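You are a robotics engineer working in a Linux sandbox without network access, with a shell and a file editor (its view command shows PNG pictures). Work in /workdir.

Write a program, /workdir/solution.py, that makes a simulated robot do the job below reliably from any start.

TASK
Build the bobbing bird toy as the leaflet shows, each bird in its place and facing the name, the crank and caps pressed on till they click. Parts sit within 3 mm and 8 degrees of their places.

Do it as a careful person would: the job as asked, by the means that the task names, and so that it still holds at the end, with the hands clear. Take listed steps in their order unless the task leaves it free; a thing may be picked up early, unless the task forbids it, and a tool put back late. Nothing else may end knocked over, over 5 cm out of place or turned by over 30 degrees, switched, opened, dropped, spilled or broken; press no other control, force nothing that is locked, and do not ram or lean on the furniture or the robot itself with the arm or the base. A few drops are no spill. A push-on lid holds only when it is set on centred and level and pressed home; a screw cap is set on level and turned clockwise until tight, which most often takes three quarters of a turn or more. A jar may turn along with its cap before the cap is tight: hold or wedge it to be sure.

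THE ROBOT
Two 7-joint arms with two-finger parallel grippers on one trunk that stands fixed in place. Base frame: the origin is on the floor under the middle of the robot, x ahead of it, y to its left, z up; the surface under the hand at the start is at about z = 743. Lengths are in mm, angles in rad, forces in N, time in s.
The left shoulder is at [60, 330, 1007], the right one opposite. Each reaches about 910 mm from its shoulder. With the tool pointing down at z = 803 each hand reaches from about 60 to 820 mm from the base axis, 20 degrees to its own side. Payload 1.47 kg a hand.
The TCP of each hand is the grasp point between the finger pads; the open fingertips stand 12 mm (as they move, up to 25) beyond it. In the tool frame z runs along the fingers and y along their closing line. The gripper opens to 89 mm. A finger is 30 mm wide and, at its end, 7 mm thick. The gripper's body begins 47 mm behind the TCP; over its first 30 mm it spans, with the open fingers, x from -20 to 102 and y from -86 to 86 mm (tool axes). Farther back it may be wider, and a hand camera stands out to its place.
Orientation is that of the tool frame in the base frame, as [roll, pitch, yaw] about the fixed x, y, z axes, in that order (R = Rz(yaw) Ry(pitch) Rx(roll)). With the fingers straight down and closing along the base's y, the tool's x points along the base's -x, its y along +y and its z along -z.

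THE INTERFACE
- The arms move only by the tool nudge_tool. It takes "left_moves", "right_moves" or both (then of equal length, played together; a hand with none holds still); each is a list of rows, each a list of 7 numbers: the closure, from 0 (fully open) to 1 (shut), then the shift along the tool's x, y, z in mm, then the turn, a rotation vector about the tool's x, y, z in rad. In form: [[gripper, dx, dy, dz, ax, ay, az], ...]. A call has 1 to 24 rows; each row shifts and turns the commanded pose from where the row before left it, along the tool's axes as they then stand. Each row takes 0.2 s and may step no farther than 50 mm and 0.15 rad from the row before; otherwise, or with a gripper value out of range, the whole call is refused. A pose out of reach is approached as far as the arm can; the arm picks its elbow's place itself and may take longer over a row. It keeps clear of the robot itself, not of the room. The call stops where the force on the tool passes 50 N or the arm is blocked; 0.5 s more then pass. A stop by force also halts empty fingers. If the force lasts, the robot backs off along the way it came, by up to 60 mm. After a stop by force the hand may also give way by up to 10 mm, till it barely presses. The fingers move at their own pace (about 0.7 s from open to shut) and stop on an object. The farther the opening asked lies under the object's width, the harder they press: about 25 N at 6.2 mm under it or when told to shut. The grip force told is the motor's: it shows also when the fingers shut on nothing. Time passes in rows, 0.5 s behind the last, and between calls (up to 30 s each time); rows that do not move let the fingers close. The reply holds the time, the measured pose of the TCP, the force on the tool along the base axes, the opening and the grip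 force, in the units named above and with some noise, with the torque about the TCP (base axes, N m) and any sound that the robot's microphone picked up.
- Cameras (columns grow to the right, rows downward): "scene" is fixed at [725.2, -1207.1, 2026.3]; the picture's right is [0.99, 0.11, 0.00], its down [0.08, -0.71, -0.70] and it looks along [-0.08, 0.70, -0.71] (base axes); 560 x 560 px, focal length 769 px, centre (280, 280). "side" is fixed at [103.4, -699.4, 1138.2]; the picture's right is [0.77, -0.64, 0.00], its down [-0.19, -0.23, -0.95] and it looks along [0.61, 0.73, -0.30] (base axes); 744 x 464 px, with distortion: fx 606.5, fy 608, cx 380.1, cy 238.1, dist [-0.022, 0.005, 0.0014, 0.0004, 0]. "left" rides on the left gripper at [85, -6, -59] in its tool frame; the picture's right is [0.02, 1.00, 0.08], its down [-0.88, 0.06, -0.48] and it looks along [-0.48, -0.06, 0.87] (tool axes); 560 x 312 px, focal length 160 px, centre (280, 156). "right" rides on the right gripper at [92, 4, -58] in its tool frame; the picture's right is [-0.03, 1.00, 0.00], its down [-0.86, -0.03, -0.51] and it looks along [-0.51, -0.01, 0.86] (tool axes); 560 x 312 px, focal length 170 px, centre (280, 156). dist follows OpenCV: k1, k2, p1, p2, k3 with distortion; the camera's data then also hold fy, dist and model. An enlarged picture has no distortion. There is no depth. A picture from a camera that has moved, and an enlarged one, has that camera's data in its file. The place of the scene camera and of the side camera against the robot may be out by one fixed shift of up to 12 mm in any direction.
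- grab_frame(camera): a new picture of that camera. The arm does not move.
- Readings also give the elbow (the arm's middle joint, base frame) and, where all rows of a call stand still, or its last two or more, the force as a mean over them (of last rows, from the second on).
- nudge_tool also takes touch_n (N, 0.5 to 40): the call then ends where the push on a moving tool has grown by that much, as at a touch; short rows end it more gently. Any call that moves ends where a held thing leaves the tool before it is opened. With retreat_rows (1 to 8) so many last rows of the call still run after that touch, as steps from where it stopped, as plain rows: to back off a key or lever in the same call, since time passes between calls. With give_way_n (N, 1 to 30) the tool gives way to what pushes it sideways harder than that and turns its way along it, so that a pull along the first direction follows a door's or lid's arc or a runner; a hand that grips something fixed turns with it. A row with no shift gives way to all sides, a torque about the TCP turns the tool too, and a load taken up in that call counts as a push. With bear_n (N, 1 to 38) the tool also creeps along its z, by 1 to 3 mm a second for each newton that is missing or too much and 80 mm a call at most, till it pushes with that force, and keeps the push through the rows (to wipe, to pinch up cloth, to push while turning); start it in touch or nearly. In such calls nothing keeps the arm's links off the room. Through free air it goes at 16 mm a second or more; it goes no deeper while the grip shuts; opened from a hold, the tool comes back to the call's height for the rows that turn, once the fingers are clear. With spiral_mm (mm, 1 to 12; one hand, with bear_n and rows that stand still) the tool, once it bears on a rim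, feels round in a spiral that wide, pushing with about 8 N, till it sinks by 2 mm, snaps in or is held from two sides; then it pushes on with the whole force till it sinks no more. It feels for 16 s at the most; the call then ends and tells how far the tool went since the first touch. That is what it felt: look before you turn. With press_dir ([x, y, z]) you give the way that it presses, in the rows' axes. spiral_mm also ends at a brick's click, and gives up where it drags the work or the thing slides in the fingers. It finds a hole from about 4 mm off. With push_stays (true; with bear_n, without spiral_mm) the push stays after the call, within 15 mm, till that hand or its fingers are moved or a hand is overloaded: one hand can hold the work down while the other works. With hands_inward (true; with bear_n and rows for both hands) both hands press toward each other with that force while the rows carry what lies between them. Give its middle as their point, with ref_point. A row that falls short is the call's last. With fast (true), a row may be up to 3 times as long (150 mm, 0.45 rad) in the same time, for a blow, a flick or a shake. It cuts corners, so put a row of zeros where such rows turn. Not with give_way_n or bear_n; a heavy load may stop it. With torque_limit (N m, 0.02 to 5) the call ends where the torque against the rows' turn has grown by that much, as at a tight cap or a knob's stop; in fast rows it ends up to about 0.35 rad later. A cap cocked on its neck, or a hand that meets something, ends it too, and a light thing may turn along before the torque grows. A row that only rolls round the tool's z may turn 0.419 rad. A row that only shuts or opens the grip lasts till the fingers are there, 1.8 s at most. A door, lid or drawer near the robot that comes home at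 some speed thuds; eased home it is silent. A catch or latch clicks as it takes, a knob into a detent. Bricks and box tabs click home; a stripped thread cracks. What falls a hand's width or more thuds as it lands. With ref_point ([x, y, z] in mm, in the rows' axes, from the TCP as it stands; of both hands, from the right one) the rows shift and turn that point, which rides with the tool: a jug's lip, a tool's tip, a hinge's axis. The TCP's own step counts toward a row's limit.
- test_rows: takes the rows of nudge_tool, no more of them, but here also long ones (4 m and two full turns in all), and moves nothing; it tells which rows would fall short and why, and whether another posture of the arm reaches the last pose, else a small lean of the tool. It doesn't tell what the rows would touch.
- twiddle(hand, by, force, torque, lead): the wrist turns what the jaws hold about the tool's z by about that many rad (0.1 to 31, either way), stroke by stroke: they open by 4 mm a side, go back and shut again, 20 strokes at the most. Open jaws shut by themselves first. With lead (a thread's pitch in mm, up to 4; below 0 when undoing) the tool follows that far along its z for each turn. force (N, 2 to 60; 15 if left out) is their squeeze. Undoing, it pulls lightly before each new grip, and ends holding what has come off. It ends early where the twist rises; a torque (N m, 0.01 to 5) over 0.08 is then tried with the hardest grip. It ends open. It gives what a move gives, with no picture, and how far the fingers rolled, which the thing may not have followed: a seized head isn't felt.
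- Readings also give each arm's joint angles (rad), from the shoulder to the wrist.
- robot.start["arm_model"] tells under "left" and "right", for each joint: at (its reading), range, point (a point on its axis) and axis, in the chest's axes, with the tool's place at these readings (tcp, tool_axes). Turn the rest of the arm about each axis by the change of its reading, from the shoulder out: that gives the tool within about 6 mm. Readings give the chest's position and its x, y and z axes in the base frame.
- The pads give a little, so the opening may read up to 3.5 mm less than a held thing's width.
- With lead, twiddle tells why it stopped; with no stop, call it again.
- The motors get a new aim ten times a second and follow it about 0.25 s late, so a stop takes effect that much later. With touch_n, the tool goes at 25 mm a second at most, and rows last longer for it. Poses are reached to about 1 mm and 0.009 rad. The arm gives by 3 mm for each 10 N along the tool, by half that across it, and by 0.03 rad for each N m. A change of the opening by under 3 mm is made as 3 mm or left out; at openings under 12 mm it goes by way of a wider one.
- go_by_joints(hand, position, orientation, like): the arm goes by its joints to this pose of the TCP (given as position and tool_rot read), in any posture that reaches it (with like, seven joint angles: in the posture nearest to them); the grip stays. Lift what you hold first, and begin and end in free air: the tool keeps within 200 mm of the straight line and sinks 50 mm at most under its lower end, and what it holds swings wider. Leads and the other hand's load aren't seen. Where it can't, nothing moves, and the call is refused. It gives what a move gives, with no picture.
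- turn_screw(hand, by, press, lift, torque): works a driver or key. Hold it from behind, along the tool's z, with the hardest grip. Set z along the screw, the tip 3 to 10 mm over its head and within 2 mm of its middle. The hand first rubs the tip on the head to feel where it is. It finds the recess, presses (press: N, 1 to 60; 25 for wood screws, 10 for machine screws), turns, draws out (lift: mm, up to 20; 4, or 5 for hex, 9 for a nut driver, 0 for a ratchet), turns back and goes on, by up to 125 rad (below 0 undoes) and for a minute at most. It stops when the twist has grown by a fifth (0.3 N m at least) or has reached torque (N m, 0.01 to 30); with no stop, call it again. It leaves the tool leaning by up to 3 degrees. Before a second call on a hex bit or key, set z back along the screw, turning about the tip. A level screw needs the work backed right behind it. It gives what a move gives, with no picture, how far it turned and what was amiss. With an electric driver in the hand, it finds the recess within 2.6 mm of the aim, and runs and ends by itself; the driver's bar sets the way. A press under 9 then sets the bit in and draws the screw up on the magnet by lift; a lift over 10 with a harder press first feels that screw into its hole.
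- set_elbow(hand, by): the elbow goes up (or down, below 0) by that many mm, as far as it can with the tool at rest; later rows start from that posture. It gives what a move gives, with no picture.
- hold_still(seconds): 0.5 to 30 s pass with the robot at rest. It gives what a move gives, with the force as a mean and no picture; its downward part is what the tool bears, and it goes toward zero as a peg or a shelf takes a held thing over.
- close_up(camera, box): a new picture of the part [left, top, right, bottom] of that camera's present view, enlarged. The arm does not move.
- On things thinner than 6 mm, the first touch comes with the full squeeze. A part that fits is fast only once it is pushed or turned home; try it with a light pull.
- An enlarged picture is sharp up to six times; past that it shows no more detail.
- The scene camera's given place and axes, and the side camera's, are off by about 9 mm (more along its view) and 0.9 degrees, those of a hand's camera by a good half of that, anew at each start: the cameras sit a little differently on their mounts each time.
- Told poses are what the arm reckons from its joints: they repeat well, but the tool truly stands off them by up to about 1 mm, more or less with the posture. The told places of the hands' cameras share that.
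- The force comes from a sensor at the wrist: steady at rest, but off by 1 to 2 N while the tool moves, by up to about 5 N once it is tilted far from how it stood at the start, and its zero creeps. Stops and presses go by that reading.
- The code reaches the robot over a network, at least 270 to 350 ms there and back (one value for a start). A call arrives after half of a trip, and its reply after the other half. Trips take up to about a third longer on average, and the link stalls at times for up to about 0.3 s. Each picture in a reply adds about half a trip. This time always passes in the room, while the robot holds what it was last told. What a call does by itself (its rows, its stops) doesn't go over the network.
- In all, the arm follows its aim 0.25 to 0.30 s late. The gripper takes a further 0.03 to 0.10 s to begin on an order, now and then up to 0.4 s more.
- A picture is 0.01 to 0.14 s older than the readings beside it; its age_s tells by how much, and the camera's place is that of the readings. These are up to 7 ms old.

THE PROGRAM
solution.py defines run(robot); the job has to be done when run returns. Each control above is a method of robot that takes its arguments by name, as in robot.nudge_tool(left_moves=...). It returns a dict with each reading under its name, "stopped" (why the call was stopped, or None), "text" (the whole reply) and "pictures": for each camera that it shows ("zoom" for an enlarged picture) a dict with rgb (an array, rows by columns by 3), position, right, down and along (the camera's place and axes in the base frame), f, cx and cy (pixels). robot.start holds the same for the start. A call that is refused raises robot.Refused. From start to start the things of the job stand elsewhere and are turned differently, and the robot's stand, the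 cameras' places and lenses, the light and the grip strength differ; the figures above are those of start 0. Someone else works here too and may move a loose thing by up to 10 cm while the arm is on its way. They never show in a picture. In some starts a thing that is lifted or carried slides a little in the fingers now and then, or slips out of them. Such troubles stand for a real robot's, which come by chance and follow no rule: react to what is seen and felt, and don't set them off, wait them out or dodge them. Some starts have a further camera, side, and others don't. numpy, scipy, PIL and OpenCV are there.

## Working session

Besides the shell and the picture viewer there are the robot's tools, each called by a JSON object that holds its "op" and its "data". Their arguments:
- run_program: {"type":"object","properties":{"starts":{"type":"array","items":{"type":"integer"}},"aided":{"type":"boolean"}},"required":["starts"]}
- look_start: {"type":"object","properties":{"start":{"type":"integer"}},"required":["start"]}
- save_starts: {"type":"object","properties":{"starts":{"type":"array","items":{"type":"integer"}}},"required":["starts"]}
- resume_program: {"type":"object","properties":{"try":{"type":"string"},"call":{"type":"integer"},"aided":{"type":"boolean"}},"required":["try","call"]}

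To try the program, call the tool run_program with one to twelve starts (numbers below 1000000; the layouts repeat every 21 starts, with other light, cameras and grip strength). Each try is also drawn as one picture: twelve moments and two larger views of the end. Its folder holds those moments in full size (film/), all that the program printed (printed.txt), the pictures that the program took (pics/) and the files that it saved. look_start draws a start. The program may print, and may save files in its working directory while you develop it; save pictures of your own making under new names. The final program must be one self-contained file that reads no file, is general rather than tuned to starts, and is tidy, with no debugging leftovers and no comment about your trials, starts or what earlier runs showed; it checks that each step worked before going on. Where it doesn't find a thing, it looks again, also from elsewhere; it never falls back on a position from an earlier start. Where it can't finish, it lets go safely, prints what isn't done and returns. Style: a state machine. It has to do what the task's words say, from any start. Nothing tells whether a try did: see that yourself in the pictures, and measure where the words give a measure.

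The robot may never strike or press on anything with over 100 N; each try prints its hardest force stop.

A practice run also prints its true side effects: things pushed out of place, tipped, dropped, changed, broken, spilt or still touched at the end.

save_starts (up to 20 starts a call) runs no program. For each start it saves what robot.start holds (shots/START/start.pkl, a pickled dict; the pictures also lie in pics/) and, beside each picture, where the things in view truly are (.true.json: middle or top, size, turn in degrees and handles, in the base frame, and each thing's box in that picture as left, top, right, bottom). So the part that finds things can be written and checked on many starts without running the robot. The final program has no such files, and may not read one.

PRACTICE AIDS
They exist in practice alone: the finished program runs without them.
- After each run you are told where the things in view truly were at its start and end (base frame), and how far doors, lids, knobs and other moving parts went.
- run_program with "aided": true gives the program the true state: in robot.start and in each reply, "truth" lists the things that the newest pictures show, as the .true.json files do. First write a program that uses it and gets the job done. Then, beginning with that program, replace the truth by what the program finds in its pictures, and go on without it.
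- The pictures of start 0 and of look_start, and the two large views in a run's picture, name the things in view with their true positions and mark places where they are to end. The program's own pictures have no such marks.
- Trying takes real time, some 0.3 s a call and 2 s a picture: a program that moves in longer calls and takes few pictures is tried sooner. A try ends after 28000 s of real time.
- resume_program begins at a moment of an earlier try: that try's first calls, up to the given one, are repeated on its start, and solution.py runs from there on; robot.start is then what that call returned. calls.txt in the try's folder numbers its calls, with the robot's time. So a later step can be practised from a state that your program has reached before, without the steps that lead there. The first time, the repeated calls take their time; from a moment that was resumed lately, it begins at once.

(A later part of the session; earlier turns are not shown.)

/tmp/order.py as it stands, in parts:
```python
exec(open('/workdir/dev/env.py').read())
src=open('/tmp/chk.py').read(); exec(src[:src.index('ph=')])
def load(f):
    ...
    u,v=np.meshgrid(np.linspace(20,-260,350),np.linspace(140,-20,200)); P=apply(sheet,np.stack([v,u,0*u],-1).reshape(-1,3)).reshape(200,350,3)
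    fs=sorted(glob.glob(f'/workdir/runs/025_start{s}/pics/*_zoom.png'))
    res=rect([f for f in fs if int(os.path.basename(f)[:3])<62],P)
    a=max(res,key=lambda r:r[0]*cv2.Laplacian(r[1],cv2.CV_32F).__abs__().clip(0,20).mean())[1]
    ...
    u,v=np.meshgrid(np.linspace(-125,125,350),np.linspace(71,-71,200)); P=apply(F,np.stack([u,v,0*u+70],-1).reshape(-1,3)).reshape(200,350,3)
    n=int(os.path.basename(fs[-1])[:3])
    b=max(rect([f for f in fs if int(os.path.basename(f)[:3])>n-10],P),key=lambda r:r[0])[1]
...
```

```bash
cd /workdir && wc -l src/* && cat src/i_job.py
```

```text
    91 src/a_geom.py
   153 src/b_shape.py
   145 src/c_parts.py
   226 src/d_vision.py
   260 src/e_arm.py
   212 src/f_bench.py
   292 src/g_sight.py
   326 src/h_plan.py
   652 src/i_job.py
  2357 total


# --------------------------------------------------------------------------- the job

FRAME_DOUBTS = [10, 10, 1, 0.002, 0.002, 0.1]  # of its shift and turn, as a single picture shows it


class State(Enum):
    FIND_BOARD = auto()
    CALIBRATE = auto()
    FIND_PARTS = auto()
    READ_LEAFLET = auto()
    PLAN = auto()
    APPROACH = auto()
    GRASP = auto()
    SET_DOWN = auto()
    SLIDE_TOY = auto()
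    CARRY = auto()
    LINE_UP = auto()
    INSERT = auto()
    RELEASE = auto()
    PRESS = auto()
    RECOVER = auto()
    INSPECT = auto()
    STRAIGHTEN = auto()
    FINISH = auto()
    DONE = auto()


class Job:
    """The state machine: each state is a method that returns the next state."""

    def __init__(self, robot):
        self.robot, self.bench = robot, Bench(robot)
        self.frame = self.step = self.hold = self.lookout = self.goal = None
        self.steps, self.survey, self.brace = [], [], []
        self.state, self.counts = State.FIND_BOARD, Counter()

    def run(self):
        while self.state is not State.DONE:
            LOG("==", self.state.name)
            DUMP(self, self.state)
            try:
                self.state = getattr(self, self.state.name.lower())()
            except (Trouble, self.robot.Refused, ValueError) as trouble:
                print("%s: %s" % (self.step.name if self.step else "looking", trouble))
                LOG("TROUBLE", _tb.format_exc() if isinstance(trouble, ValueError) else trouble)
                self.state = self.after_trouble()

    def after_trouble(self):
        """Tries again after a fresh look, or gives up when one step has gone wrong too often."""
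        if self.hold:
            self.hold.arm.mishaps.append(self.hold.arm.pose)
        if self.state is State.FINISH:
            return State.DONE
        if self.count("troubles") > (8 if self.steps else 3):
            return State.FINISH
        return State.RECOVER if self.steps else State.FIND_BOARD

    def count(self, what):
        """Counts how often something has come to pass in the present step."""
        self.counts[self.step, what] += 1
        return self.counts[self.step, what]

    # ---- getting ready

    def find_board(self):
        bench = self.bench
        area = WORK_PLACE + grid((-210, 220), (-480, 560), 40)
        for arm in bench.arms:
            elsewhere = shift(*bench.chance.uniform((0, -40, 0), (60, 40, 60)) * bool(self.counts))
            arm.swing_to(elsewhere @ bench.resting_pose(arm))
        board, scale, found = find_board([arm.look(area) for arm in bench.arms], WORK_PLACE[2])
        if found < 0.5:
            raise Trouble("the board isn't seen")
        bench.parts = []
        bench.set_board(board, scale, unknown_height=115)
        self.frame = Part("frame", scale)
        spots = apply(board, grid((-160, 100), (-240, 240), 6))
        pictures = [arm.look(np.vstack([spots, spots + 100 * Z])) for arm in bench.arms]
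        found = search(pictures, self.frame.shape, headings(np.eye(4), range(0, 180, 6)), spots, 5)
        if not found:
            raise Trouble("the frame isn't seen")
        self.frame.pose = found[0][1]
        return State.CALIBRATE

    def half_of_board(self, arm):
        return apply(self.bench.board, grid((-200, 170), sorted((0, 385 * arm.sign)), 46))

    def calibrate(self):
        """Looks at the frame from near and at the board from afar, and fits cameras, scale and board to that."""
        bench, frame = self.bench, self.frame
        pictures, hands, surveys = [], [], ([], [])
        for hand, arm in enumerate(bench.arms):
            near = bench.viewpoints(arm, apply(frame.pose, frame.shape.corners), 235, 5)
            for pose in near:
                bench.travel(arm, pose)
                pictures.append(bench.look_at(arm, frame.shape, frame.pose, 22))
            for pose in bench.viewpoints(arm, self.half_of_board(arm), 390, 3):
                bench.travel(arm, pose)
                surveys[hand].append(bench.look(arm, self.half_of_board(arm), 1.3))
                if surveys[hand][-1].shows(apply(frame.pose, frame.shape.corners)).mean() > 0.3:
                    pictures.append(bench.look_at(arm, frame.shape, frame.pose, 25))
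            bench.rest(arm)
            hands += [hand] * (len(pictures) - len(hands))
        fixes, pose, scale, found = calibrate(pictures, hands, frame.pose, bench.scale)
        LOG("calibration", scale, found, *[np.r_[f[:3, 3], 1000 * rotvec(f)] for f in fixes])
        if min(np.median(found[np.equal(hands, hand)]) for hand in (0, 1)) < 0.7:
            raise Trouble("the pictures of the frame don't agree")
        for picture, hand in zip(pictures, hands):
            picture.pose = picture.pose @ fixes[hand]
        mat = apply(bench.board, grid((-130, 130), (-330, 330), 10))
        for arm, fix, survey in zip(bench.arms, fixes, surveys):
            arm.set_mount(arm.mount @ fix)
            arm.mat_tint = np.median(np.vstack([picture.tints(mat[picture.shows(mat)]) for picture in survey]), axis=0)
            for picture in survey:
                picture.pose, picture.mat_tint = picture.pose @ fix, arm.mat_tint
        self.survey = surveys[0] + surveys[1]
        board = shift(0, 0, pose[2, 3] - bench.board[2, 3]) @ bench.board
        bench.set_board(refine_board(self.survey + pictures, board, scale), scale)
        self.frame = Part("frame", scale)
        self.frame.pose = pose
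        bench.parts = [self.frame, Part("deck", scale), Part("camshaft", scale)]
        bench.parts += [Part("bird", scale, paint) for paint in BIRD_NAMES]
        bench.parts += [Part(kind, scale) for kind in ("crank", "rod", "rod", "rod", "cap", "cap")]
        return State.FIND_PARTS

    def find_parts(self):
        self.seek(self.survey)
        if self.missing() and self.count("searches") < 2:
            raise Trouble("not found: " + ", ".join(part.name for part in self.missing()))
        return State.READ_LEAFLET

    def read_leaflet(self):
        bench = self.bench
        sheet = bench.board @ shift(BOARD_HALF[0] * bench.scale + 25, 0, -BOARD_THICKNESS) @ turn(-Y * np.radians(58))
        pictures, self.survey = self.survey, []
        for y in (-130, -60, 0, 130):
            sureness, order = max((read_bird_order(picture, sheet) for picture in pictures), key=lambda read: read[0])
            LOG("leaflet", sureness, order)
            if sureness > 0.4:
                self.steps = building_steps(self.frame, order, bench.scale)
                return State.PLAN
            pictures = bench.look_round(apply(sheet, (50, y, 0)), 130, 2)
        raise Trouble("the leaflet can't be read")

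    # ---- finding and following parts

    def missing(self):
        return [part for part in self.bench.parts if part.pose is None]

    def spot(self, pictures, spots, least):
        """Gives the missing parts the places on some spots at which the pictures show them."""
        bench = self.bench
        terrain = Terrain(bench.floor.heights, bench.bodies())
        for name in dict.fromkeys(part.name for part in self.missing()):
            wanted = [part for part in self.missing() if part.name == name]
            shape = wanted[0].shape
            for score, pose in sightings(pictures, wanted[0], spots, bench.bodies(), terrain, len(wanted)):
                skin = apply(pose, shape.skin)
                buried = sum(np.mean(body.distance(apply(inv(at), skin)) < 0.5) for body, at in bench.bodies()[1:])
                buried += np.mean(skin[:, 2] < bench.floor.height(skin) - 5)
                if wanted and score > least and buried < 0.15:
                    wanted.pop().pose = right_way_round(pictures, wanted[-1], pose, bench.bodies())
                    LOG("found", name, score, apply(pose, shape.centre), pose[:3, 0], pose[:3, 2])

    def seek(self, pictures, near=None):
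        """Finds the missing parts: in the given pictures, near a point if one is given, else all over the table."""
        bench = self.bench
        spots = grid((200, 950), (-650, 750), 2)
        x, y = apply(inv(bench.board), spots)[:, :2].T
        spots = spots[(x > -300) & (x < 180) & (abs(y) < 440)]
        spots[:, 2] = bench.floor.height(spots)
        on_board = spots[:, 2] > bench.board[2, 3] - 1
        for least in (SURE, SURE, (SURE + LIKELY) / 2, LIKELY)[near is None:]:
            if not self.missing():
                break
            pictures = pictures or self.look_all_over()
            on_things = np.c_[spots[:, :2], Terrain(0, bench.bodies()).height(spots)]
            for places in (spots[on_board], spots[~on_board], on_things[on_things[:, 2] > 0]):
                self.spot(pictures, places if near is None else places[norm((places - near)[:, :2]) < 180], least)
            pictures = near = None

    def look_all_over(self):
        bench, pictures = self.bench, []
        for arm in bench.arms:
            if not arm.load:
                bench.rest(bench.other(arm))
                arm.set_gap(WIDEST_GAP)
                for pose in bench.viewpoints(arm, self.half_of_board(arm), 350, 3):
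                    bench.travel(arm, pose)
                    pictures.append(bench.look(arm, self.half_of_board(arm), 1.6))
        return pictures

    def built(self):
        return [step.part for step in self.steps if step.part]

    def spare(self):
        """The parts that lie about."""
        others = self.built() + self.missing() + [arm.load for arm in self.bench.arms]
        return [part for part in self.bench.parts[1:] if part not in others]

    def refit(self, pictures, part, doubts, start=None):
        """Whether the pictures show a part about where it was; if so, its exact place is noted."""
        members = [member for member in self.built() if member.kind == "deck" and part is self.frame]
        shape, screens = joined(part, members), self.bench.bodies([part, *members])
        score, pose = best_fit(pictures, shape, part.pose if start is None else start, doubts, screens)
        LOG("refit", part.name, score, apply(pose, part.shape.centre) - apply(part.pose, part.shape.centre), 57.3 * rotvec(pose @ inv(part.pose)))
        SHOW(pictures, shape, pose, screens)
        if score > LIKELY:
            self.shift_part(part, pose)
        return score > LIKELY

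    def shift_part(self, part, pose):
        """Notes a part's pose; the frame takes along what is built into it."""
        for member in self.built() * (part is self.frame) + [part]:
            member.pose = pose @ inv(part.pose) @ member.pose

    def follow(self, arm, part, doubts, start=None):
        if not self.refit([self.bench.look_at(arm, part.shape, part.pose)], part, doubts, start):
            raise Trouble("the %s isn't where it should be" % part.name)

    def level_frame(self):
        """The frame's pose, set level on the board."""
        pose = self.frame.pose
        return frames([*pose[:2, 3], self.bench.board[2, 3]], unit(pose[:3, 0] * [1, 1, 0]), Z)

    def follow_frame(self, arm):
        """Measures the frame as this hand's camera sees it from where it is."""
        self.follow(arm, self.frame, FRAME_DOUBTS, self.level_frame())

    def follow_crank(self, crank):
        """Measures how the crank is turned about its axis, from the side on which its knob shows."""
        pictures = self.bench.look_round(apply(crank.pose, crank.shape.centre), 50, 2, side=crank.pose[:3, 2])
        start = right_way_round(pictures, crank, crank.pose, self.bench.bodies([crank]))
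        if not self.refit(pictures, crank, level_doubts(crank.shape), start):
            raise Trouble("the crank isn't where it should be")

    def take_stock(self, centre):
        """Looks round a place, and finds anew whatever is no longer there as it was."""
        bench, frame = self.bench, self.frame
        centre = np.r_[centre[:2], bench.board[2, 3] + 40]
        pictures = bench.look_round(centre, 135, 3)
        for part in [frame] + self.spare():
            screens = [] if part is frame else bench.bodies([part])
            views = [picture for picture in pictures if exposure(picture, part.shape, part.pose, screens) > 0.45]
            doubts = (level_doubts if part is frame or len(views) < 2 else free_doubts)(part.shape)
            if not views and part is not (self.hold and self.hold.part) or self.refit(views, part, doubts):
                continue
            if part is frame:
                self.shift_part(frame, find_toy(pictures, frame, self.built(), bench.board[2, 3]))
            else:
                part.pose = None
        self.seek(pictures, centre)

    def feel_in_hand(self):
        """Checks that the part is still held, and measures how it sits in the fingers."""
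        arm, part = self.hold.arm, self.hold.part
        if arm.gap < 4:
            raise Trouble("the fingers are empty")
        picture, screens = self.bench.look_at(arm, part.shape, part.pose), self.bench.bodies([part])
        tool = picture.pose @ inv(arm.mount)
        in_hand, found, slid = fit_in_fingers(picture, tool, part.shape, part.taken, screens)
        LOG("in hand", part.name, found, arm.gap - self.hold.width, apply(in_hand @ inv(part.taken), (0, 0, 15)) - (0, 0, 15), 57.3 * rotvec(in_hand @ inv(part.taken)), "SLID" * int(slid))
        SHOW([picture], part.shape, tool @ in_hand, screens)
        if found < 0.45:
            raise Trouble("it isn't seen in the fingers")
        part.in_hand, part.pose = in_hand, arm.pose @ in_hand
        if slid:
            part.taken = in_hand

    # ---- one part

    def plan(self):
        """Ticks off the next step if its part sits in place, else chooses a part and a hold for it."""
        step = self.step = next((step for step in self.steps if not step.part), None)
        self.hold = None
        if not step:
            return State.INSPECT
        parts = [part for part in self.spare() if part.name == step.name]
        seated = next(filter(step.holds, parts), None)
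        if seated and (self.counts[step, "insertions"] or self.counts[step, "holds"] > 10):
            if step.loose and self.count("presses") <= 3:
                return State.PRESS
            step.part = seated
            return State.PLAN
        if self.count("holds") > 16:
            return State.FINISH
        if not parts:
            raise Trouble("it isn't found")
        for part in parts:
            part.pose = self.bench.grounded(part)
        for cramped in (False, True):
            self.bench.cramped = cramped
            hold = min((Holds(self.bench, part, step).best() for part in parts), key=lambda hold: hold.cost)
            self.hold = hold if np.isfinite(hold.cost) else self.clearing_hold(parts[0])
            if self.hold:
                LOG("hold", self.hold.part.name, self.hold.cost, cramped, self.hold.arm.side, self.hold.tool[:3, 1:].T.ravel(), self.hold.set_down is not None and self.hold.set_down[:3, 2:].T.ravel())
< truncated lines 309-382 >
...   arm, part, terrain = self.hold.arm, self.hold.part, self.bench.terrain()
        tools = (poses.reshape(-1, 1, 4, 4) @ part.twins @ inv(part.in_hand)).reshape(-1, 4, 4)
        for lift in (0, 3, 8):
            costs = awkwardness(arm, shift(0, 0, lift) @ tools, arm.gap, terrain, lenient=lift > 0)
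            if np.isfinite(costs.min()):
                return tools[np.argmin(costs + 0.03 * abs(solve_joints(arm.shoulder, tools)[0][:, 6] - arm.joints[6]))]
        raise Trouble("it can't be put there as it now sits in the fingers")

    def set_down(self):
        arm, part = self.hold.arm, self.hold.part
        self.bench.travel(arm, shift(0, 0, HOVER) @ self.tool_for(self.hold.set_down))
        self.feel_in_hand()
        self.put_down(self.tool_for(self.hold.set_down))
        part.pose = nearest_twin(part, self.hold.set_down, part.pose)
        self.follow(arm, part, level_doubts(part.shape))
        if part.kind == "crank":
            self.follow_crank(part)
        return State.PLAN

    def put_down(self, tool):
        self.hold.arm.glide(shift(0, 0, -3) @ tool, pace=4, touch_n=4)
        self.let_go()

    def put_aside(self):
        """Frees the hand: the part is laid on a bare spot, on a steady side if that can be done."""
        bench, arm, part = self.bench, self.hold.arm, self.hold.part
        try:
            tool = self.tool_for(np.array([pose for _, pose in resting_poses(bench, part, 2)]))
        except Trouble:
            corners = apply(part.pose, part.shape.corners)
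            spot = min(free_spots(bench, part), key=lambda spot: norm(spot - arm.shoulder))
            tool = shift(*spot - [*corners.mean(0)[:2], corners[:, 2].min()]) @ arm.pose
        bench.travel(arm, shift(0, 0, HOVER) @ tool)
        self.put_down(tool)

    def let_go(self):
        arm = self.hold.arm
        arm.glide(arm.pose)
        arm.load = None
        arm.set_gap(max(arm.gap, self.hold.width) + PLAY)
        arm.move_to(backed_off(arm.pose, 25), hovering(arm.pose), pace=12)

    def carry(self):
        """Brings the part to a place over its seat from which the camera sees that seat."""
        bench, arm, step = self.bench, self.hold.arm, self.step
        self.lookout = step.before(self.tool_for(step.seat), 20)
        if step.name == "crank":
            self.lookout = shift(0, 0, 50) @ self.lookout
        else:
            hosts = [step.host.part] if step.host else []
            mouths = [cap.mouth for cap in self.steps if cap.name == "cap"] if step.name == "deck" else [step.mouth]
            points = np.vstack([ball_points(mouth, 7) for mouth in mouths])
            self.lookout = bench.vantage(arm, self.lookout, [self.frame, *hosts], points)
        LOG("vantage", (self.lookout - step.before(self.tool_for(step.seat), 20))[:3, 3])
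        bench.travel(arm, self.lookout)
        if step.name == "crank":
            self.follow_frame(arm)
            self.set_brace()
        self.counts[step, "misses"] = 0
        return State.LINE_UP

    def line_up(self):
        """Measures the seat and the held part with the same camera, from the same place."""
        bench, arm, part, step, frame = self.bench, self.hold.arm, self.hold.part, self.step, self.frame
        self.feel_in_hand()
        self.follow_frame(arm)
        astray = np.zeros(3)
        if step.host:
            host = step.host.part
            seat = nearest_twin(host, step.host.seat, host.pose)
            self.follow(arm, host, step.host.slack, seat)
            astray = apply(host.pose @ inv(seat), step.mouth) - step.mouth
        elif step.name == "cap":
            pin = bench.look(arm, ball_points(step.mouth, 15))
            pose = fit_pose([pin], frame.shape, frame.pose, [1, 1] + [1e-5] * 4, (1.5, 1, 0.5), bench.bodies([frame]))
            SHOW([pin], frame.shape, pose, bench.bodies([frame]))
            astray = (pose - frame.pose)[:3, 3]
        LOG("host", astray)
        self.goal = shift(*astray) @ nearest_twin(part, step.seat, part.pose) @ inv(part.in_hand)
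        return State.INSERT

    def set_brace(self):
        """Sets the free hand's fingers behind the far post, so that the frame bears the push on the crank."""
        arm, point, way, pose = plan_brace(self.bench, self.bench.terrain())
        if pose is None:
            raise Trouble("there is no room to hold the frame")
        arm.set_gap(BRACE_GAP)
        self.bench.travel(arm, shift(*50 * Z - 12 * way) @ pose, make_room=False)
        self.brace = [(arm, point, way)]
        arm.move_to(shift(*-12 * way) @ pose, pace=5, touch_n=6)
        arm.glide(pose, pace=3, touch_n=4)

    def lift_brace(self):
        while self.brace:
            arm, _, way = self.brace.pop()
            arm.move_to(shift(*-8 * way) @ arm.pose, shift(*60 * Z - 8 * way) @ arm.pose, pace=8)
            self.bench.rest(arm)

    def insert(self):
        """Slides the part in; where it won't go, it is drawn back to be measured anew and tried a little aside."""
        arm, part, step, inward = self.hold.arm, self.hold.part, self.step, self.step.inward
        clicks, misses = arm.clicks, self.counts[step, "misses"]
        aside = apply(turn(inward * 2.4 * misses), 1.2 * misses ** 0.5 * self.frame.pose[:3, 1])
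        goal = shift(*aside) @ self.goal
        outside = step.before(goal, step.standoff)
        above = arm.raised(outside, self.lookout[2, 3])
        if norm((outside - arm.pose)[:3, 3]) > 5:
            arm.move_to(above, outside, pace=10, touch_n=8)
        arm.settle_at(step.before(goal, 3), step.mouth - 3 * inward, inward)
        self.count("insertions")
        short = self.work_in(goal)
        if short > step.play and arm.clicks == clicks:
            arm.move_to(outside, above, self.lookout, pace=8)
            if self.count("misses") > 3:
                raise Trouble("it doesn't go in")
            return State.LINE_UP
        if step.name == "rod" and abs(short) > 2:
            for borne in (other for other in self.steps if step in (other, other.host)):
                borne.place = shift(0, 0, short) @ borne.place
        if step.loose and arm.clicks == clicks:
            press_home([(arm, apply(part.pose, (0, 0, 7)), inward), *self.brace], short + (3 if self.brace else 2))
        step.loose &= arm.clicks == clicks
        LOG("seated", step.name, arm.clicks - clicks, (arm.pose - goal)[:3, 3])
        return State.RELEASE

    def work_in(self, goal):
        """Pushes the part gently on, and rocks it ever wider where it catches. Tells how far short it stays."""
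        arm, step, inward = self.hold.arm, self.step, self.step.inward
        clicks, home = arm.clicks, shift(*inward * ((goal - arm.aim)[:3, 3] @ inward)) @ arm.aim
        for overrun, radius in zip((step.overrun, 3, 3, 3, 3), (1.5, 2.5, 3.5, 4.5, 0)):
            arm.glide(shift(*overrun * inward) @ home, pace=2.5, touch_n=5)
            short = (goal - arm.pose)[:3, 3] @ inward
            LOG("short", step.name, short, (arm.pose - goal)[:3, 3], "MISS", self.counts[step, "misses"], radius, arm.side, "F", arm.force)
            if arm.gap < 4:
                raise Trouble("the fingers are empty")
            if short < step.play or arm.clicks > clicks or not radius:
                return short
            point, twist = step.seat[:3, 3] - short * inward, radius / max(self.hold.part.shape.radius, 35)
            arm.rock(shift(*-short * inward) @ home, point, inward, radius, twist)

    def release(self):
        arm, part, step = self.hold.arm, self.hold.part, self.step
        self.let_go()
        self.lift_brace()
        self.follow_frame(arm)
        self.follow(arm, part, step.slack, nearest_twin(part, step.seat, part.pose))
        LOG("check", part.name, apply(inv(self.frame.pose) @ part.pose, part.shape.centre) - apply(step.place, part.shape.centre))
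        if not step.holds(part):
            raise Trouble("it doesn't seem to sit right")
        return State.PLAN

    def press(self):
        """A part that sits in place but hasn't clicked is pushed home with shut fingers."""
        bench, step = self.bench, self.step
        point = apply(step.seat, Z * bench.scale * (CAP_HEIGHT if step.name == "cap" else CRANK_THICKNESS))
        arm = min(bench.arms, key=lambda arm: norm(point - 300 * step.inward - arm.shoulder))
        pose = poking_pose(arm, point, step.inward, 0, bench.terrain())
        if pose is None:
            raise Trouble("there is no room to press it")
        on_frame, clicks = inv(self.frame.pose) @ pose, arm.clicks
        bench.rest(bench.other(arm))
        arm.set_gap(0)
        bench.travel(arm, shift(*50 * Z - 10 * step.inward) @ pose)
        self.follow_frame(arm)
        if step.name == "crank":
            self.set_brace()
        pose = self.frame.pose @ on_frame
        arm.move_to(shift(*-10 * step.inward) @ pose, pace=5, touch_n=6)
        arm.glide(shift(*3 * step.inward) @ pose, pace=2.5, touch_n=5)
        press_home([(arm, point, step.inward), *self.brace], 8)
        step.loose &= arm.clicks == clicks
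        arm.move_to(shift(*-8 * step.inward) @ pose, shift(*60 * Z - 8 * step.inward) @ pose, pace=8)
        self.lift_brace()
        return State.PLAN

    def free_hands(self):
        """Draws the hands back from whatever they touch, and notes whether a part is still held."""
        for arm in self.bench.arms:
            if arm.pose[2, 3] < self.bench.board[2, 3] + 220:
                arm.glide(arm.pose, arm.raised(arm.pose, arm.pose[2, 3] + 50), pace=8)
            else:
                arm.glide(arm.pose)
            if arm.gap < 4:
                arm.load = None
        self.brace = []

    def recover(self):
        self.free_hands()
        part = self.hold.part if self.hold else self.frame
        if self.hold and self.hold.arm.load:
            before = self.frame.pose
            self.take_stock(before[:3, 3])
            if norm((self.frame.pose - before)[:3, 3]) > 4 and self.hold.set_down is None:
                return State.CARRY
            self.put_aside()
        self.take_stock((self.frame if part.pose is None else part).pose[:3, 3])
        return State.PLAN

    # ---- the end

    def inspect(self):
        """Looks the finished toy over: a bird that has left its place is put on again, a part askew set straight."""
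        pictures = self.bench.look_round(apply(self.frame.pose, (0, 0, 90)), 115, 3, 2.2)
        if not self.refit(pictures, self.frame, level_doubts(self.frame.shape)):
            raise Trouble("the toy isn't where it was")
        for step in self.steps[-3:]:
            if not (self.refit(pictures, step.part, free_doubts(step.part.shape)) and step.holds(step.part)):
                step.part = None
            LOG("final", step.name, *([(inv(step.seat) @ step.part.pose)[:3, 3], 57.3 * rotvec(inv(step.seat) @ step.part.pose)] if step.part else []))
        if len(self.built()) < len(self.steps):
            raise Trouble("a bird doesn't sit right")
        self.measure_leans(pictures, self.steps[-3:])
        self.measure_spin(self.steps[1])
        for step in self.steps:
            if step.askew > 0.7:
                holds = Holds(self.bench, step.part, step)
                self.step, self.hold = step, holds.cheapest(holds.taking + holds.prices(step.part.pose @ step.righting))
                LOG("askew", step.name, step.askew, self.hold.cost, self.hold.arm.side, self.hold.tool[:3, 1:].T.ravel())
                if np.isfinite(self.hold.cost) and self.count("straightenings") <= 5:
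                    return State.APPROACH
        return State.FINISH

    def measure_leans(self, pictures, steps):
        """Notes how far each bird leans, measured in each picture against the frame in that same picture.

        The deck has play on its pins, so it is first measured apart from the frame. A bird's righting
        leads it a little past upright, which draws the foot of its rod back under it.
        """
        readings, pivot = {step: [] for step in steps}, Z * (SOCKET_DEPTH - 0.75 * ROD_LENGTH)
        for part in (self.frame, self.steps[2].part):
            screens = self.bench.bodies([part])
            part.pose = fit_pose(pictures, part.shape, part.pose, FRAME_DOUBTS, (2, 1, 0.6), screens)
        for picture in pictures:
            framed = self.refit([picture], self.frame, FRAME_DOUBTS, self.level_frame())
            for step, leans in readings.items():
                if framed and self.refit([picture], step.part, step.slack, step.seat):
                    middle = step.part.shape.centre
                    leans.append((apply(inv(step.seat) @ step.part.pose, middle) - middle) * (1, 1, 0))
                    lean = np.median(leans, axis=0)
                    step.askew = norm(lean) / MOST_ASIDE
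                    step.righting = turn(np.cross(lean + 1.1 * unit(lean), Z) / norm(middle - pivot), pivot)
        LOG("leans", *[(step.name, round(3 * float(step.askew), 1), [round(float(l[1]), 1) for l in leans]) for step, leans in readings.items()])

    def measure_spin(self, step):
        """Notes how far the work on rods and birds has turned the shaft, as the crank shows it."""
        step.part.pose = step.seat
        self.follow_crank(step.part)
        spin = rotvec(inv(step.seat) @ step.part.pose)[2]
        step.askew, step.righting = abs(spin) / MOST_TURNED, turn(-Z * np.clip(spin, -0.25, 0.25))
        LOG("spin", 57.3 * spin)

    def straighten(self):
        """Turns the gripped crank back, or leads the gripped bird upright; come what may, the fingers then open."""
        arm, part = self.hold.arm, self.hold.part
        grasp, part.pose = inv(part.pose) @ arm.pose, part.pose @ self.step.righting
        with suppress(Trouble, self.robot.Refused):
            arm.settle_at(part.pose @ grasp, apply(part.pose, part.shape.centre), Z)
        LOG("straightened", self.step.name, arm.force)
        return State.RELEASE

    def finish(self):
        """Leaves the hands empty and clear, and tells how far the job got."""
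        for _ in range(3):
            try:
                self.free_hands()
                if self.hold and self.hold.arm.load:
                    self.put_aside()
                for arm in self.bench.arms:
                    self.bench.rest(arm)
                break
            except (Trouble, self.robot.Refused) as trouble:
                print("clearing the hands: %s" % trouble)
        undone = [step.name + " (no click)" for step in self.steps if step.part and step.loose]
        undone += [step.name + " (askew)" for step in self.steps if step.part and step.askew > 1]
        undone += [step.name for step in self.steps if not step.part] if self.steps else ["the whole toy"]
        print("Not done: " + ", ".join(undone) if undone else "The toy is built.")
        return State.DONE


def run(robot):
    Job(robot).run()
```

View /workdir/runs/026_start181/film.png

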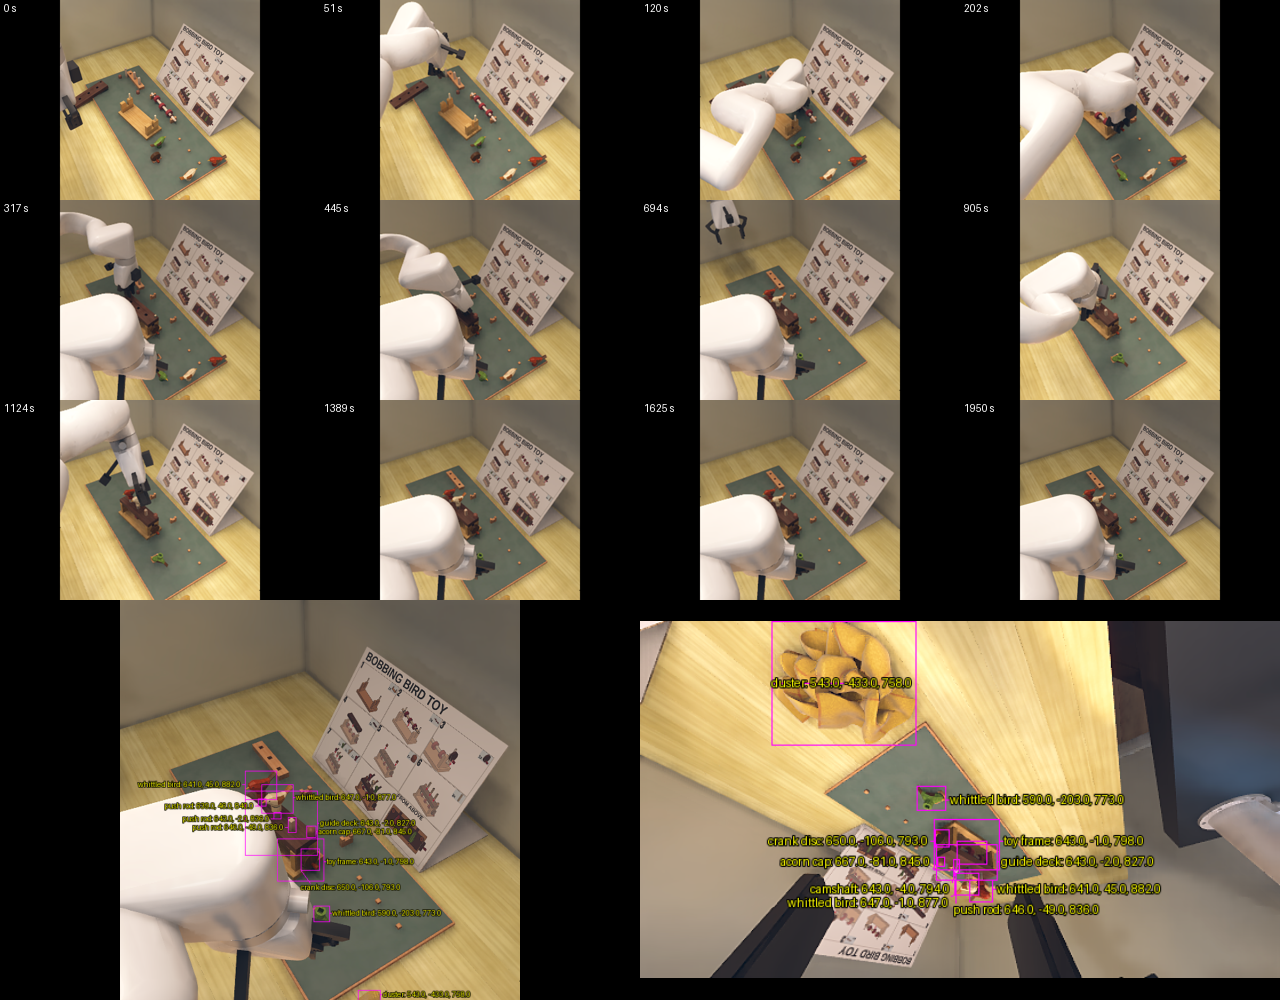

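```bash
cd /workdir && cat > /tmp/chk026.py <<'E'
D={173:((587,-87,802,-97),),174:((667,78,804,-79),),175:((645,24,805,-91),),176:((649,63,805,-101),),177:((549,-93,808,-80),),178:((637,148,797,-67),),179:((611,-120,803,74),),180:((646,64,811,89),),181:((643,-1,798,-86),),184:((617,50,794,-90),),186:((587,-23,803,-89),),192:((630,-23,796,-87),)}
ph=0
E
sed -e 's#/tmp/chk.py#/tmp/chk026.py#; s#025_start#026_start#; s#int(os.path.basename(f)\[:3\])#num(f)#g; s#int(os.path.basename(fs\[-1\])\[:3\])#num(fs[-1])#; s#_zoom.png.))#_zoom.png'"'"'),key=num)#' /tmp/order.py | sed -e '1a num=lambda f:int(os.path.basename(f).split("_")[0])' > /tmp/order026.py; python /tmp/order026.py; cat /tmp/fin.py; cat src/g_sight.py; (timeout 560 python /tmp/meas2.py 026 173 174 175 176 177 178 179 180 184 186 192 > /tmp/meas026.txt 2>&1 &) 
```

```text
import sys; sys.dont_write_bytecode=True
exec(open('/workdir/dev/env.py').read())
cv2.setNumThreads(1)
def load(f):
    d=json.load(open(f[:-4]+'.json')); d['file']=f; return d
def mosaics(ds):
    out=[]
    for d in ds:
        if out and out[-1][-1]['n']==d['n']-1 and abs(out[-1][-1]['f']-d['f'])<0.2 and norm(np.subtract(out[-1][-1]['position'],d['position']))<5: out[-1].append(d)
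        else: out.append([d])
    res=[]
    for g in out:
        w=sum(abs(d['cy']-g[0]['cy'])<1 for d in g)
        if len(g)%w: continue
        d={**g[0],'rgb':np.vstack([np.hstack([cv2.imread(s['file'])[:,:,::-1] for s in g[k:k+w]]) for k in range(0,len(g),w)])}
        p=Picture(d,camera_pose(d)); p.n=d['n']; p.tiles=len(g); p.d=g[0]; res.append(p)
    return res
def zooms(R):
    calls=[l.split()[-1] for l in open(R+'calls.txt')]
    fs=sorted(glob.glob(R+'pics/*_zoom.png'),key=lambda f:int(os.path.basename(f).split('_')[0])); ns=[i for i,c in enumerate(calls) if c=='close_up']; assert len(fs)==len(ns)
    return [dict(load(f),n=n) for f,n in zip(fs,ns)]
def pic(d):
    p=Picture(dict(d,rgb=cv2.imread(d['file'])[:,:,::-1].copy()),camera_pose(d)); p.n=d['n']; return p
def stops(Z_):
    out=[]
    for d in Z_:
        if out and out[-1][-1]['n']==d['n']-1: out[-1].append(d)
        else: out.append([d])
    return out
def cal_input(S,k):
    S=S[17*k:17*k+17]; first=[pic(d) for d in S[0]]; assert len(first)==4
    P=[(pic(g[-1]),int(i>=8)) for i,g in enumerate(S[1:]) if i%8<5 or abs(g[-1]['f']-g[0]['f'])>3]
    board,scale,_=find_board(first[:2],WORK_PLACE[2]); sh=frame_shape(scale)
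    pose=search(first[2:4],sh,headings(np.eye(4),range(0,180,6)),apply(board,grid((-160,100),(-240,240),6)),5)[0][1]
    return [p for p,_ in P],[h for _,h in P],pose,scale
def join(g):
    w=sum(abs(d['cy']-g[0]['cy'])<5 for d in g)
    d={**g[0],'rgb':np.vstack([np.hstack([cv2.imread(x['file'])[:,:,::-1] for x in g[k:k+w]]) for k in range(0,len(g),w)])}
    return Picture(d,camera_pose(d))
def job_after_calibration(R):
    S=stops(zooms(R)); k=open(R+'printed.txt').read().count("looking:")
    st=dict(rec('024_start160')['start']); job=Job(type('Rb',(),{'start':st,'Refused':KeyError})); b=job.bench
    P,Hs,pose,scale=cal_input(S,k); board=find_board([pic(d) for d in S[17*k][:2]],WORK_PLACE[2])[0]
    fixes,pose,scale,found=calibrate(P,Hs,pose,scale)
    mat=apply(board,grid((-130,130),(-330,330),10)); job.survey=[]
    def prep(g,h):
        p=join(g); p.pose=p.pose@fixes[h]; a=b.arms[h]; p.screens=[(a.hand(88)[0],p.pose@inv(a.mount))]; p.mat_tint=a.mat_tint; return p
    for h in (0,1):
        sv=[prep([d for d in g if abs(d['f']-g[0]['f'])<1.2][:max(len(g)//2*2,1)],h) for g in S[17*k+6+8*h:17*k+9+8*h]]
        b.arms[h].mat_tint=np.median(np.vstack([p.tints(mat[p.shows(mat)]) for p in sv]),axis=0)
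        for p in sv: p.mat_tint=b.arms[h].mat_tint
        job.survey+=sv
    for p,h in zip(P,Hs): p.pose=p.pose@fixes[h]
    b.set_board(refine_board(job.survey+P,shift(0,0,pose[2,3]-board[2,3])@board,scale),scale)
    job.frame=Part('frame',scale); job.frame.pose=pose
    b.parts=[job.frame,Part('deck',scale),Part('camshaft',scale)]+[Part('bird',scale,p) for p in BIRD_NAMES]+[Part(k,scale) for k in("crank","rod","rod","rod","cap","cap")]
    job.prep=prep; job.S=S
    return job


# --------------------------------------------------------------------------- finding things

SURE, LIKELY = 0.72, 0.58  # likeness at which a sighting is trusted at once, and when nothing better shows


def stretch(factor):
    return np.diag([factor, factor, factor, 1.0])


def find_board(pictures, height):
    """The board's pose and scale: its mat is the dark oblong with bright table all round."""
    step, shape, best = 5, mat_shape(1.0), (-np.inf,)
    inner, outer = (tuple(((2 * BOARD_HALF[::-1] * share + extra) // step).astype(int) | 1)
                    for share, extra in ((0.98, 0), (0.98, 70)))
    for heading in headings(np.eye(4), np.arange(-30, 31, 3)):
        points = apply(shift(640, 0, height) @ heading, grid((-400, 400), (-750, 750), step))
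        brightness, views = np.zeros((2, len(points)))
        for picture in pictures:
            seen, red = picture.shows(points), picture.colours(points)[:, 0]
            brightness += seen * np.clip(red / np.percentile(red[seen], 75) - 0.72, -0.2, 0.2)
            views += seen
        chart = (brightness / np.maximum(views, 1)).reshape(800 // step + 1, -1)
        within, around = (cv2.boxFilter(chart, -1, size, normalize=False, borderType=cv2.BORDER_CONSTANT).ravel()
                          for size in (inner, outer))
        contrast = around - 1.4 * within
        if contrast.max() > best[0]:
            best = (contrast.max(), shift(*points[contrast.argmax()]) @ heading)
    pose = best[1]

    def place(x, _=None):
        return shift(*x[:3]) @ pose @ turn(Z * x[3]) @ stretch(0.98 + x[4])

    x, found = fit_edges(pictures, shape, place, [30, 30, 3, 0.1, 0.03], (25, 15, 8, 5), slack=4)
    return place([*x[:4], 0.02]), 0.98 + x[4], found.max()


def fit_pose(pictures, shape, pose, doubts, reaches, screens=()):
    """The pose near a given one that lies on the pictures' edges; doubts are for its shift and its turn."""
    def place(x, _=None):
        return nudged(pose, x, shape.centre)

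    slack = 0.6 if len(pictures) > 1 else 0.01
    return place(fit_edges(pictures, shape, place, doubts, reaches, screens, slack)[0])


def free_doubts(shape):
    return [10, 10, 10] + [10 / shape.radius] * 3


def level_doubts(shape):
    return [10, 10, 0.01, 1e-5, 1e-5, 10 / shape.radius]


def refine_board(pictures, pose, scale):
    """The board's exact pose: by the outline of its mat, and then by what is built onto it."""
    mat, fixtures = mat_shape(scale), fixtures_shape(scale)
    pose = fit_pose(pictures, mat, pose, level_doubts(mat), (12, 6, 3, 1.5))
    turns, spots = headings(shift(*-pose[:3, 3]) @ pose, (-1, 0, 1)), pose[:3, 3] + grid((-16, 16), (-16, 16), 2)
    for _, rough in search(pictures, fixtures, turns, spots, 2):
        pose = fit_pose(pictures, fixtures, rough, level_doubts(fixtures), (3, 2, 1))
    return pose


def calibrate(pictures, hands, frame, scale):
    """Finds how the cameras truly sit on the hands, from pictures of the frame from many sides and ranges.

    hands tells for each picture which of the two took it. Returns a correction of each camera's pose,
    the frame's pose, the kit's scale, and the share of the frame's outline found in each picture.
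    """
    shape, sighted, weights = frame_shape(scale), [], []
    poses = headings(shift(*-frame[:3, 3]) @ frame, np.add.outer((0, 180), range(-6, 7, 3)).ravel())
    for picture in pictures:
        ray = unit(picture.eye - apply(frame, shape.centre))
        spots = np.vstack([frame[:3, 3] + grid((-27, 27), (-27, 27), 3) + ray * depth for depth in range(-32, 33, 8)])
        scores = match_edges(picture, shape, poses, spots, 3)
        pose = shift(*spots[scores.max(0).argmax()]) @ poses[scores.max(1).argmax()]
        sighted.append(fit_pose([picture], shape, pose, free_doubts(shape), (4, 2, 1)))
        weights.append(scores.max() ** 2)
    sighted = np.array(sighted)
    turns = np.arctan2(sighted[:, :3, 0] @ frame[:3, 1], sighted[:, :3, 0] @ frame[:3, 0])
    frame = frame @ turn(Z * (np.median(wrap(2 * turns)) / 2 + np.pi * (np.cos(turns).sum() < 0)))
    sighted = [pose if pose[:3, 0] @ frame[:3, 0] > 0 else pose @ turn(Z * np.pi) for pose in sighted]

    def correction(x, hand):
        return shift(*x[5 + 6 * hand:8 + 6 * hand]) @ turn(x[8 + 6 * hand:11 + 6 * hand])

    def standing(x):
        return frame @ shift(*x[:3]) @ turn(Z * x[3])

    def place(x, picture):
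        camera = picture.pose @ correction(x, hands[pictures.index(picture)])
        return picture.pose @ inv(camera) @ standing(x) @ stretch(1 + x[4])

    def misses(x):
        apart = [(picture.project(apply(place(x, picture), shape.corners))
                  - picture.project(apply(pose, shape.corners))) / picture.pixels_per_mm(pose[:3, 3])
                 for picture, pose in zip(pictures, sighted)]
        return np.r_[np.ravel(np.transpose(apart) * weights), x / doubts]

    doubts = np.array([30, 30, 30, 0.1, 0.05] + ([8] * 3 + [0.012] * 3) * 2)
    rough = least_squares(misses, 0 * doubts, x_scale=doubts, loss="soft_l1", f_scale=0.5, max_nfev=100).x
    fine, found = fit_edges(pictures, shape, lambda x, picture: place(rough + x, picture), doubts, (2, 1, 0.7))
    x = rough + fine
    return [correction(x, hand) for hand in (0, 1)], standing(x), scale * (1 + x[4]), found


def outline_found(pictures, shape, pose, screens=()):
    """The share of a posed shape's outline that the pictures have; of several, each may be aimed a little amiss."""
    found = whole = 0.0
    for picture in pictures:
        zoom = picture.pixels_per_mm(apply(pose, shape.centre))
        spread, amiss = max(zoom, 1.6), 0.005 * picture.f * (len(pictures) > 1)
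        outline = Outline(picture, shape, pose, screens).find_edges(2 * spread + amiss)
        shifts = grid((-1, 1), (-1, 1), 0.25)[:, :2]
        belief = outline.misses(amiss * shifts @ outline.across.T, spread)[1]
        found += np.max(np.minimum(belief / 0.4, 1) @ outline.weights * (1 - 0.08 * dot(shifts, shifts))) / zoom
        whole += outline.weights.sum() / zoom
    return found / max(whole, min(shape.radius, 45))


def skin_in_view(picture, shape, pose, screens):
    """Which of a posed shape's skin points face the camera, and which of them the picture shows."""
    eye = apply(inv(pose), picture.eye)
    facing = dot(shape.normals, unit(eye - shape.skin)) > 0.3
    facing[facing] = ~shape.hides(shape.skin[facing], eye, -0.2)
    seen = facing.copy()
    seen[facing] = picture.shows(apply(pose, shape.skin[facing]), screens)
    return facing, seen


def exposure(picture, shape, pose, screens):
    """The share of a posed shape that is in a picture's view."""
    facing, seen = skin_in_view(picture, shape, pose, screens)
    return seen.sum() / max(facing.sum(), 1)


def likeness(pictures, shape, pose, screens=()):
    """How well (0 to 1) the pictures show the shape in a pose, by its outline and by its paints."""
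    skin, tints = apply(pose, shape.skin), np.array([TINTS[paint] for paint in shape.paints])
    painted = whole = 0.0
    for picture in pictures:
        seen = skin_in_view(picture, shape, pose, screens)[1]
        painted += picture.painted(skin[seen], tints[seen]).sum()
        whole += seen.sum()
    return outline_found(pictures, shape, pose, screens) * min(0.4 + painted / max(whole, 1), 1)


def best_fit(pictures, shape, start, doubts, screens):
    """The likeness and pose of a shape that lies near a given pose; a poor fit is sought again from farther off."""
    best = (-1, start)
    for reaches in ((4, 2, 1, 0.6), (9, 6, 4, 2, 1, 0.6), (15, 12, 9, 6, 4, 2, 1, 0.6)):
        if best[0] < 0.85:
            pose = fit_pose(pictures, shape, start, doubts, reaches, screens)
            score = likeness(pictures, shape, pose, screens) - (reaches[0] - 4) / 200
            best = max(best, (score, pose), key=lambda fit: fit[0])
    return best


def fit_in_fingers(picture, tool, shape, in_hand, screens):
    """How a part sits in the fingers, how much of it is found, and whether it has slid or turned between them."""
    pads = (0, 0, 15)

    def fit(start, doubts):
        def place(x, _=None):
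            return tool @ shift(*x[:3]) @ turn(x[3:], pads) @ start

        x = fit_edges([picture], shape, place, doubts, (3, 1.5, 0.8, 0.5), screens, 0.01)[0]
        change = inv(tool) @ place(x) @ inv(in_hand)
        moved = norm(np.r_[apply(change, pads) - pads, 20 * rotvec(change)])
        return change @ in_hand, outline_found([picture], shape, place(x), screens), moved

    def likeliest(degrees, slides):
        poses = np.array([turn(angles, pads) @ in_hand for angles in np.radians(degrees)])
        scores = match_edges(picture, shape, shift(*-tool[:3, 3]) @ tool @ poses, apply(tool, slides), 1)
        return [shift(*slides[scores[k].argmax()]) @ poses[k] for k in np.argsort(-scores.max(1))[:4]]

    best = fit(in_hand, [0.5, 0.3, 0.5, 0.02, 0.03, 0.02])
    slid = best[1] < 0.72 or best[2] > 1.2
    if slid:
        slipped = likeliest(np.outer(range(-45, 46, 3), Y), grid((-14, 14), (-8, 20), 1)[:, [0, 2, 1]])
        wedged = likeliest(grid((-16, 16), (-16, 16), 4)[:, [0, 2, 1]], np.mgrid[-3:4, -2:3, -3:4].reshape(3, -1).T)
        fits = [fit(start, [5, 0.5, 5, 0.04, 0.3, 0.04]) for start in [best[0], *slipped, *wedged]]
        best = max(fits, key=lambda found: found[1] - found[2] / 150 + 0.05 * (found is fits[0]))
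    return *best[:2], slid


def fit_spin(pictures, shape, pose, screens):
    """The pose on the pictures' edges that is a given one shifted a little and turned about its own z."""
    def place(x, _=None):
        return pose @ shift(*x[:3]) @ turn(Z * x[3])

    near = [picture for picture in pictures if picture.shows(apply(pose, shape.corners)).mean() > 0.5]
    return place(fit_edges(near, shape, place, [0.3, 0.3, 1, 0.5], (3, 2, 1, 0.6), screens, 1.0)[0])


def right_way_round(pictures, part, pose, screens):
    """Some parts look much the same when they are turned; one small feature tells which way they point."""
    shape = part.shape
    if part.kind == "camshaft":
        turns, feature = spins(apply(turn(Z * CAM_PHASES[1]), X), 2), shape.solids[1:2]
    elif part.kind == "frame":
        turns, feature = spins(Z, 2), [solid for solid in shape.solids if solid.paint == "pale"]
    elif part.kind == "crank" and abs(pose[2, 2]) < 0.3:
        turns, feature = spins(Z, 24), shape.solids[1:]
    elif part.kind == "deck":
        return max(pose @ spins(Z, 2), key=lambda way: likeness(pictures, shape, way, screens))
    else:
        return pose
    rest = Bulk([solid for solid in shape.solids if solid not in feature])
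    feature = Shape(feature, step=1.0)
    pose = max(pose @ turns, key=lambda way: likeness(pictures, feature, way, [*screens, (rest, way)]))
    return fit_spin(pictures, shape, pose, screens) if part.kind == "crank" else pose


def bedded(shape, pose, terrain):
    """A level pose lifted and tipped as uneven ground under the shape asks."""
    skin, middle = apply(pose, shape.skin), apply(pose, shape.centre)
    lift = np.maximum(terrain.height(skin) - skin[:, 2], terrain.height(skin).min() - skin[:, 2].min() - 5)
    levers = np.c_[np.ones(len(skin)), (skin - middle)[:, :2]]
    rise, along_x, along_y = linprog([1, 0, 0], -levers, -lift, bounds=[(None, None), (-0.4, 0.4), (-0.4, 0.4)]).x
    return nudged(pose, [0, 0, rise, along_y, -along_x, 0], shape.centre)


def sightings(pictures, part, spots, screens, terrain, count):
    """Pairs of likeness and pose, the best first, for where a part may lie on one of some spots."""
    shape, found = part.shape, []
    reach = 4 if shape.radius > 60 else 2
    spots = spots[np.all(spots[:, :2] // 2 % (reach // 2) == 0, axis=1)]
    for rank, underside in enumerate(part.undersides):
        poses = part.lying(underside)
        if part.kind == "camshaft":
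            poses = np.vstack([poses, shift(0, 0, SHAFT_REST + SHAFT_RADIUS - poses[0, 2, 3]) @ poses])
        middles = spots + np.minimum(apply(poses[0], shape.centre), 12 if part.kind == "frame" else 40)
        probes = middles + np.outer((0, 16) if part.kind == "bird" else 0, Z)[:, None]
        votes, views = np.zeros((2, len(spots)))
        for picture in pictures:
            seen = picture.shows(middles, screens)
            votes += seen * picture.painted(probes, TINTS[part.paint]).max(0)
            views += seen
        for _, rough in search(pictures, shape, poses, spots[votes > 0.45 * views], reach, screens, count + 1):
            near = [picture for picture in pictures if picture.shows(apply(rough, shape.corners)).mean() > 0.5]
            reaches = (1.5 * reach, reach, 2, 1)
            ways = spins(Z, 2 if part.kind in ("cap", "camshaft") else 1, apply(rough, shape.centre)) @ rough
            fits = [fit_pose(near, shape, way, level_doubts(shape), reaches, screens) for way in ways]
            level = max(fits, key=lambda fit: likeness(near, shape, fit, screens))
            found.append((likeness(pictures, shape, level, screens) - 0.02 * bool(rank), level))
            for start in [level] + [bedded(shape, rough, terrain)] * (reach > 2):
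                pose = fit_pose(near, shape, start, free_doubts(shape), reaches, screens)
                found.append((likeness(pictures, shape, pose, screens) - 0.02 * bool(rank) - 0.04, pose))
    return sorted(found, key=lambda sighting: -sighting[0])


def joined(part, members):
    """The shape of a part together with others that are built into it."""
    solids = [solid.moved(inv(part.pose) @ member.pose) for member in members for solid in member.shape.solids]
    return Shape(part.shape.solids + solids, step=3.0) if members else part.shape


def find_toy(pictures, frame, members, height):
    """Where the frame has gone, with the parts that are built into it; its old pose if it isn't seen."""
    toy = joined(frame, members)
    spots = grid((-130, 130), (-130, 130), 5, height) + frame.pose[:3, 3] * [1, 1, 0]
    for _, rough in search(pictures, toy, headings(np.eye(4), range(0, 360, 5)), spots, 4, count=4):
        pose = fit_pose(pictures, toy, rough, level_doubts(toy), (6, 4, 2, 1))
        pose = pose if len(members) > 1 else right_way_round(pictures, frame, pose, [])
        LOG("toy", likeness(pictures, toy, pose), pose[:3, 3])
        if likeness(pictures, toy, pose) > LIKELY:
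            return pose
    return frame.pose


def read_bird_order(picture, sheet):
    """The birds' paints from the far end to the crank, as the leaflet's view from above has them.

    sheet is the leaflet's pose, with x up the page and y to its left. Also tells how sure (0 to 1) that is.
    """
    middles, best = apply(sheet, grid((10, 110), (-230, 230), 2)), (0, None)
    for pitch in (25, 28, 31):
        columns = [middles[:, None] + [sheet[:3, :3] @ (up, -k * pitch / 2, 0) for up in (-6, 0, 6)]
                   for k in range(-3, 4)]
        light = [picture.colours(column).mean((1, 2)) for column in columns]
        deck = np.mean([picture.painted(column, TINTS["dark"]) for column in columns[::2]], axis=(0, 2))
        deck *= picture.shows(columns[0][:, 1]) & picture.shows(columns[-1][:, 1])
        birds = [{"red": picture.painted(columns[k], TINTS["red"]).mean(1),
                  "green": picture.painted(columns[k], TINTS["green"]).mean(1),
                  "pale": np.clip(2 * light[k] / (np.max(light[::2], axis=0) + 0.01) - 2, 0, 1)} for k in (1, 3, 5)]
        for order in itertools.permutations(BIRD_NAMES):
            sureness = np.max(deck * np.prod([bird[paint] for bird, paint in zip(birds, order)], axis=0))
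            best = max(best, (sureness, order), key=lambda reading: reading[0])
    return best
```

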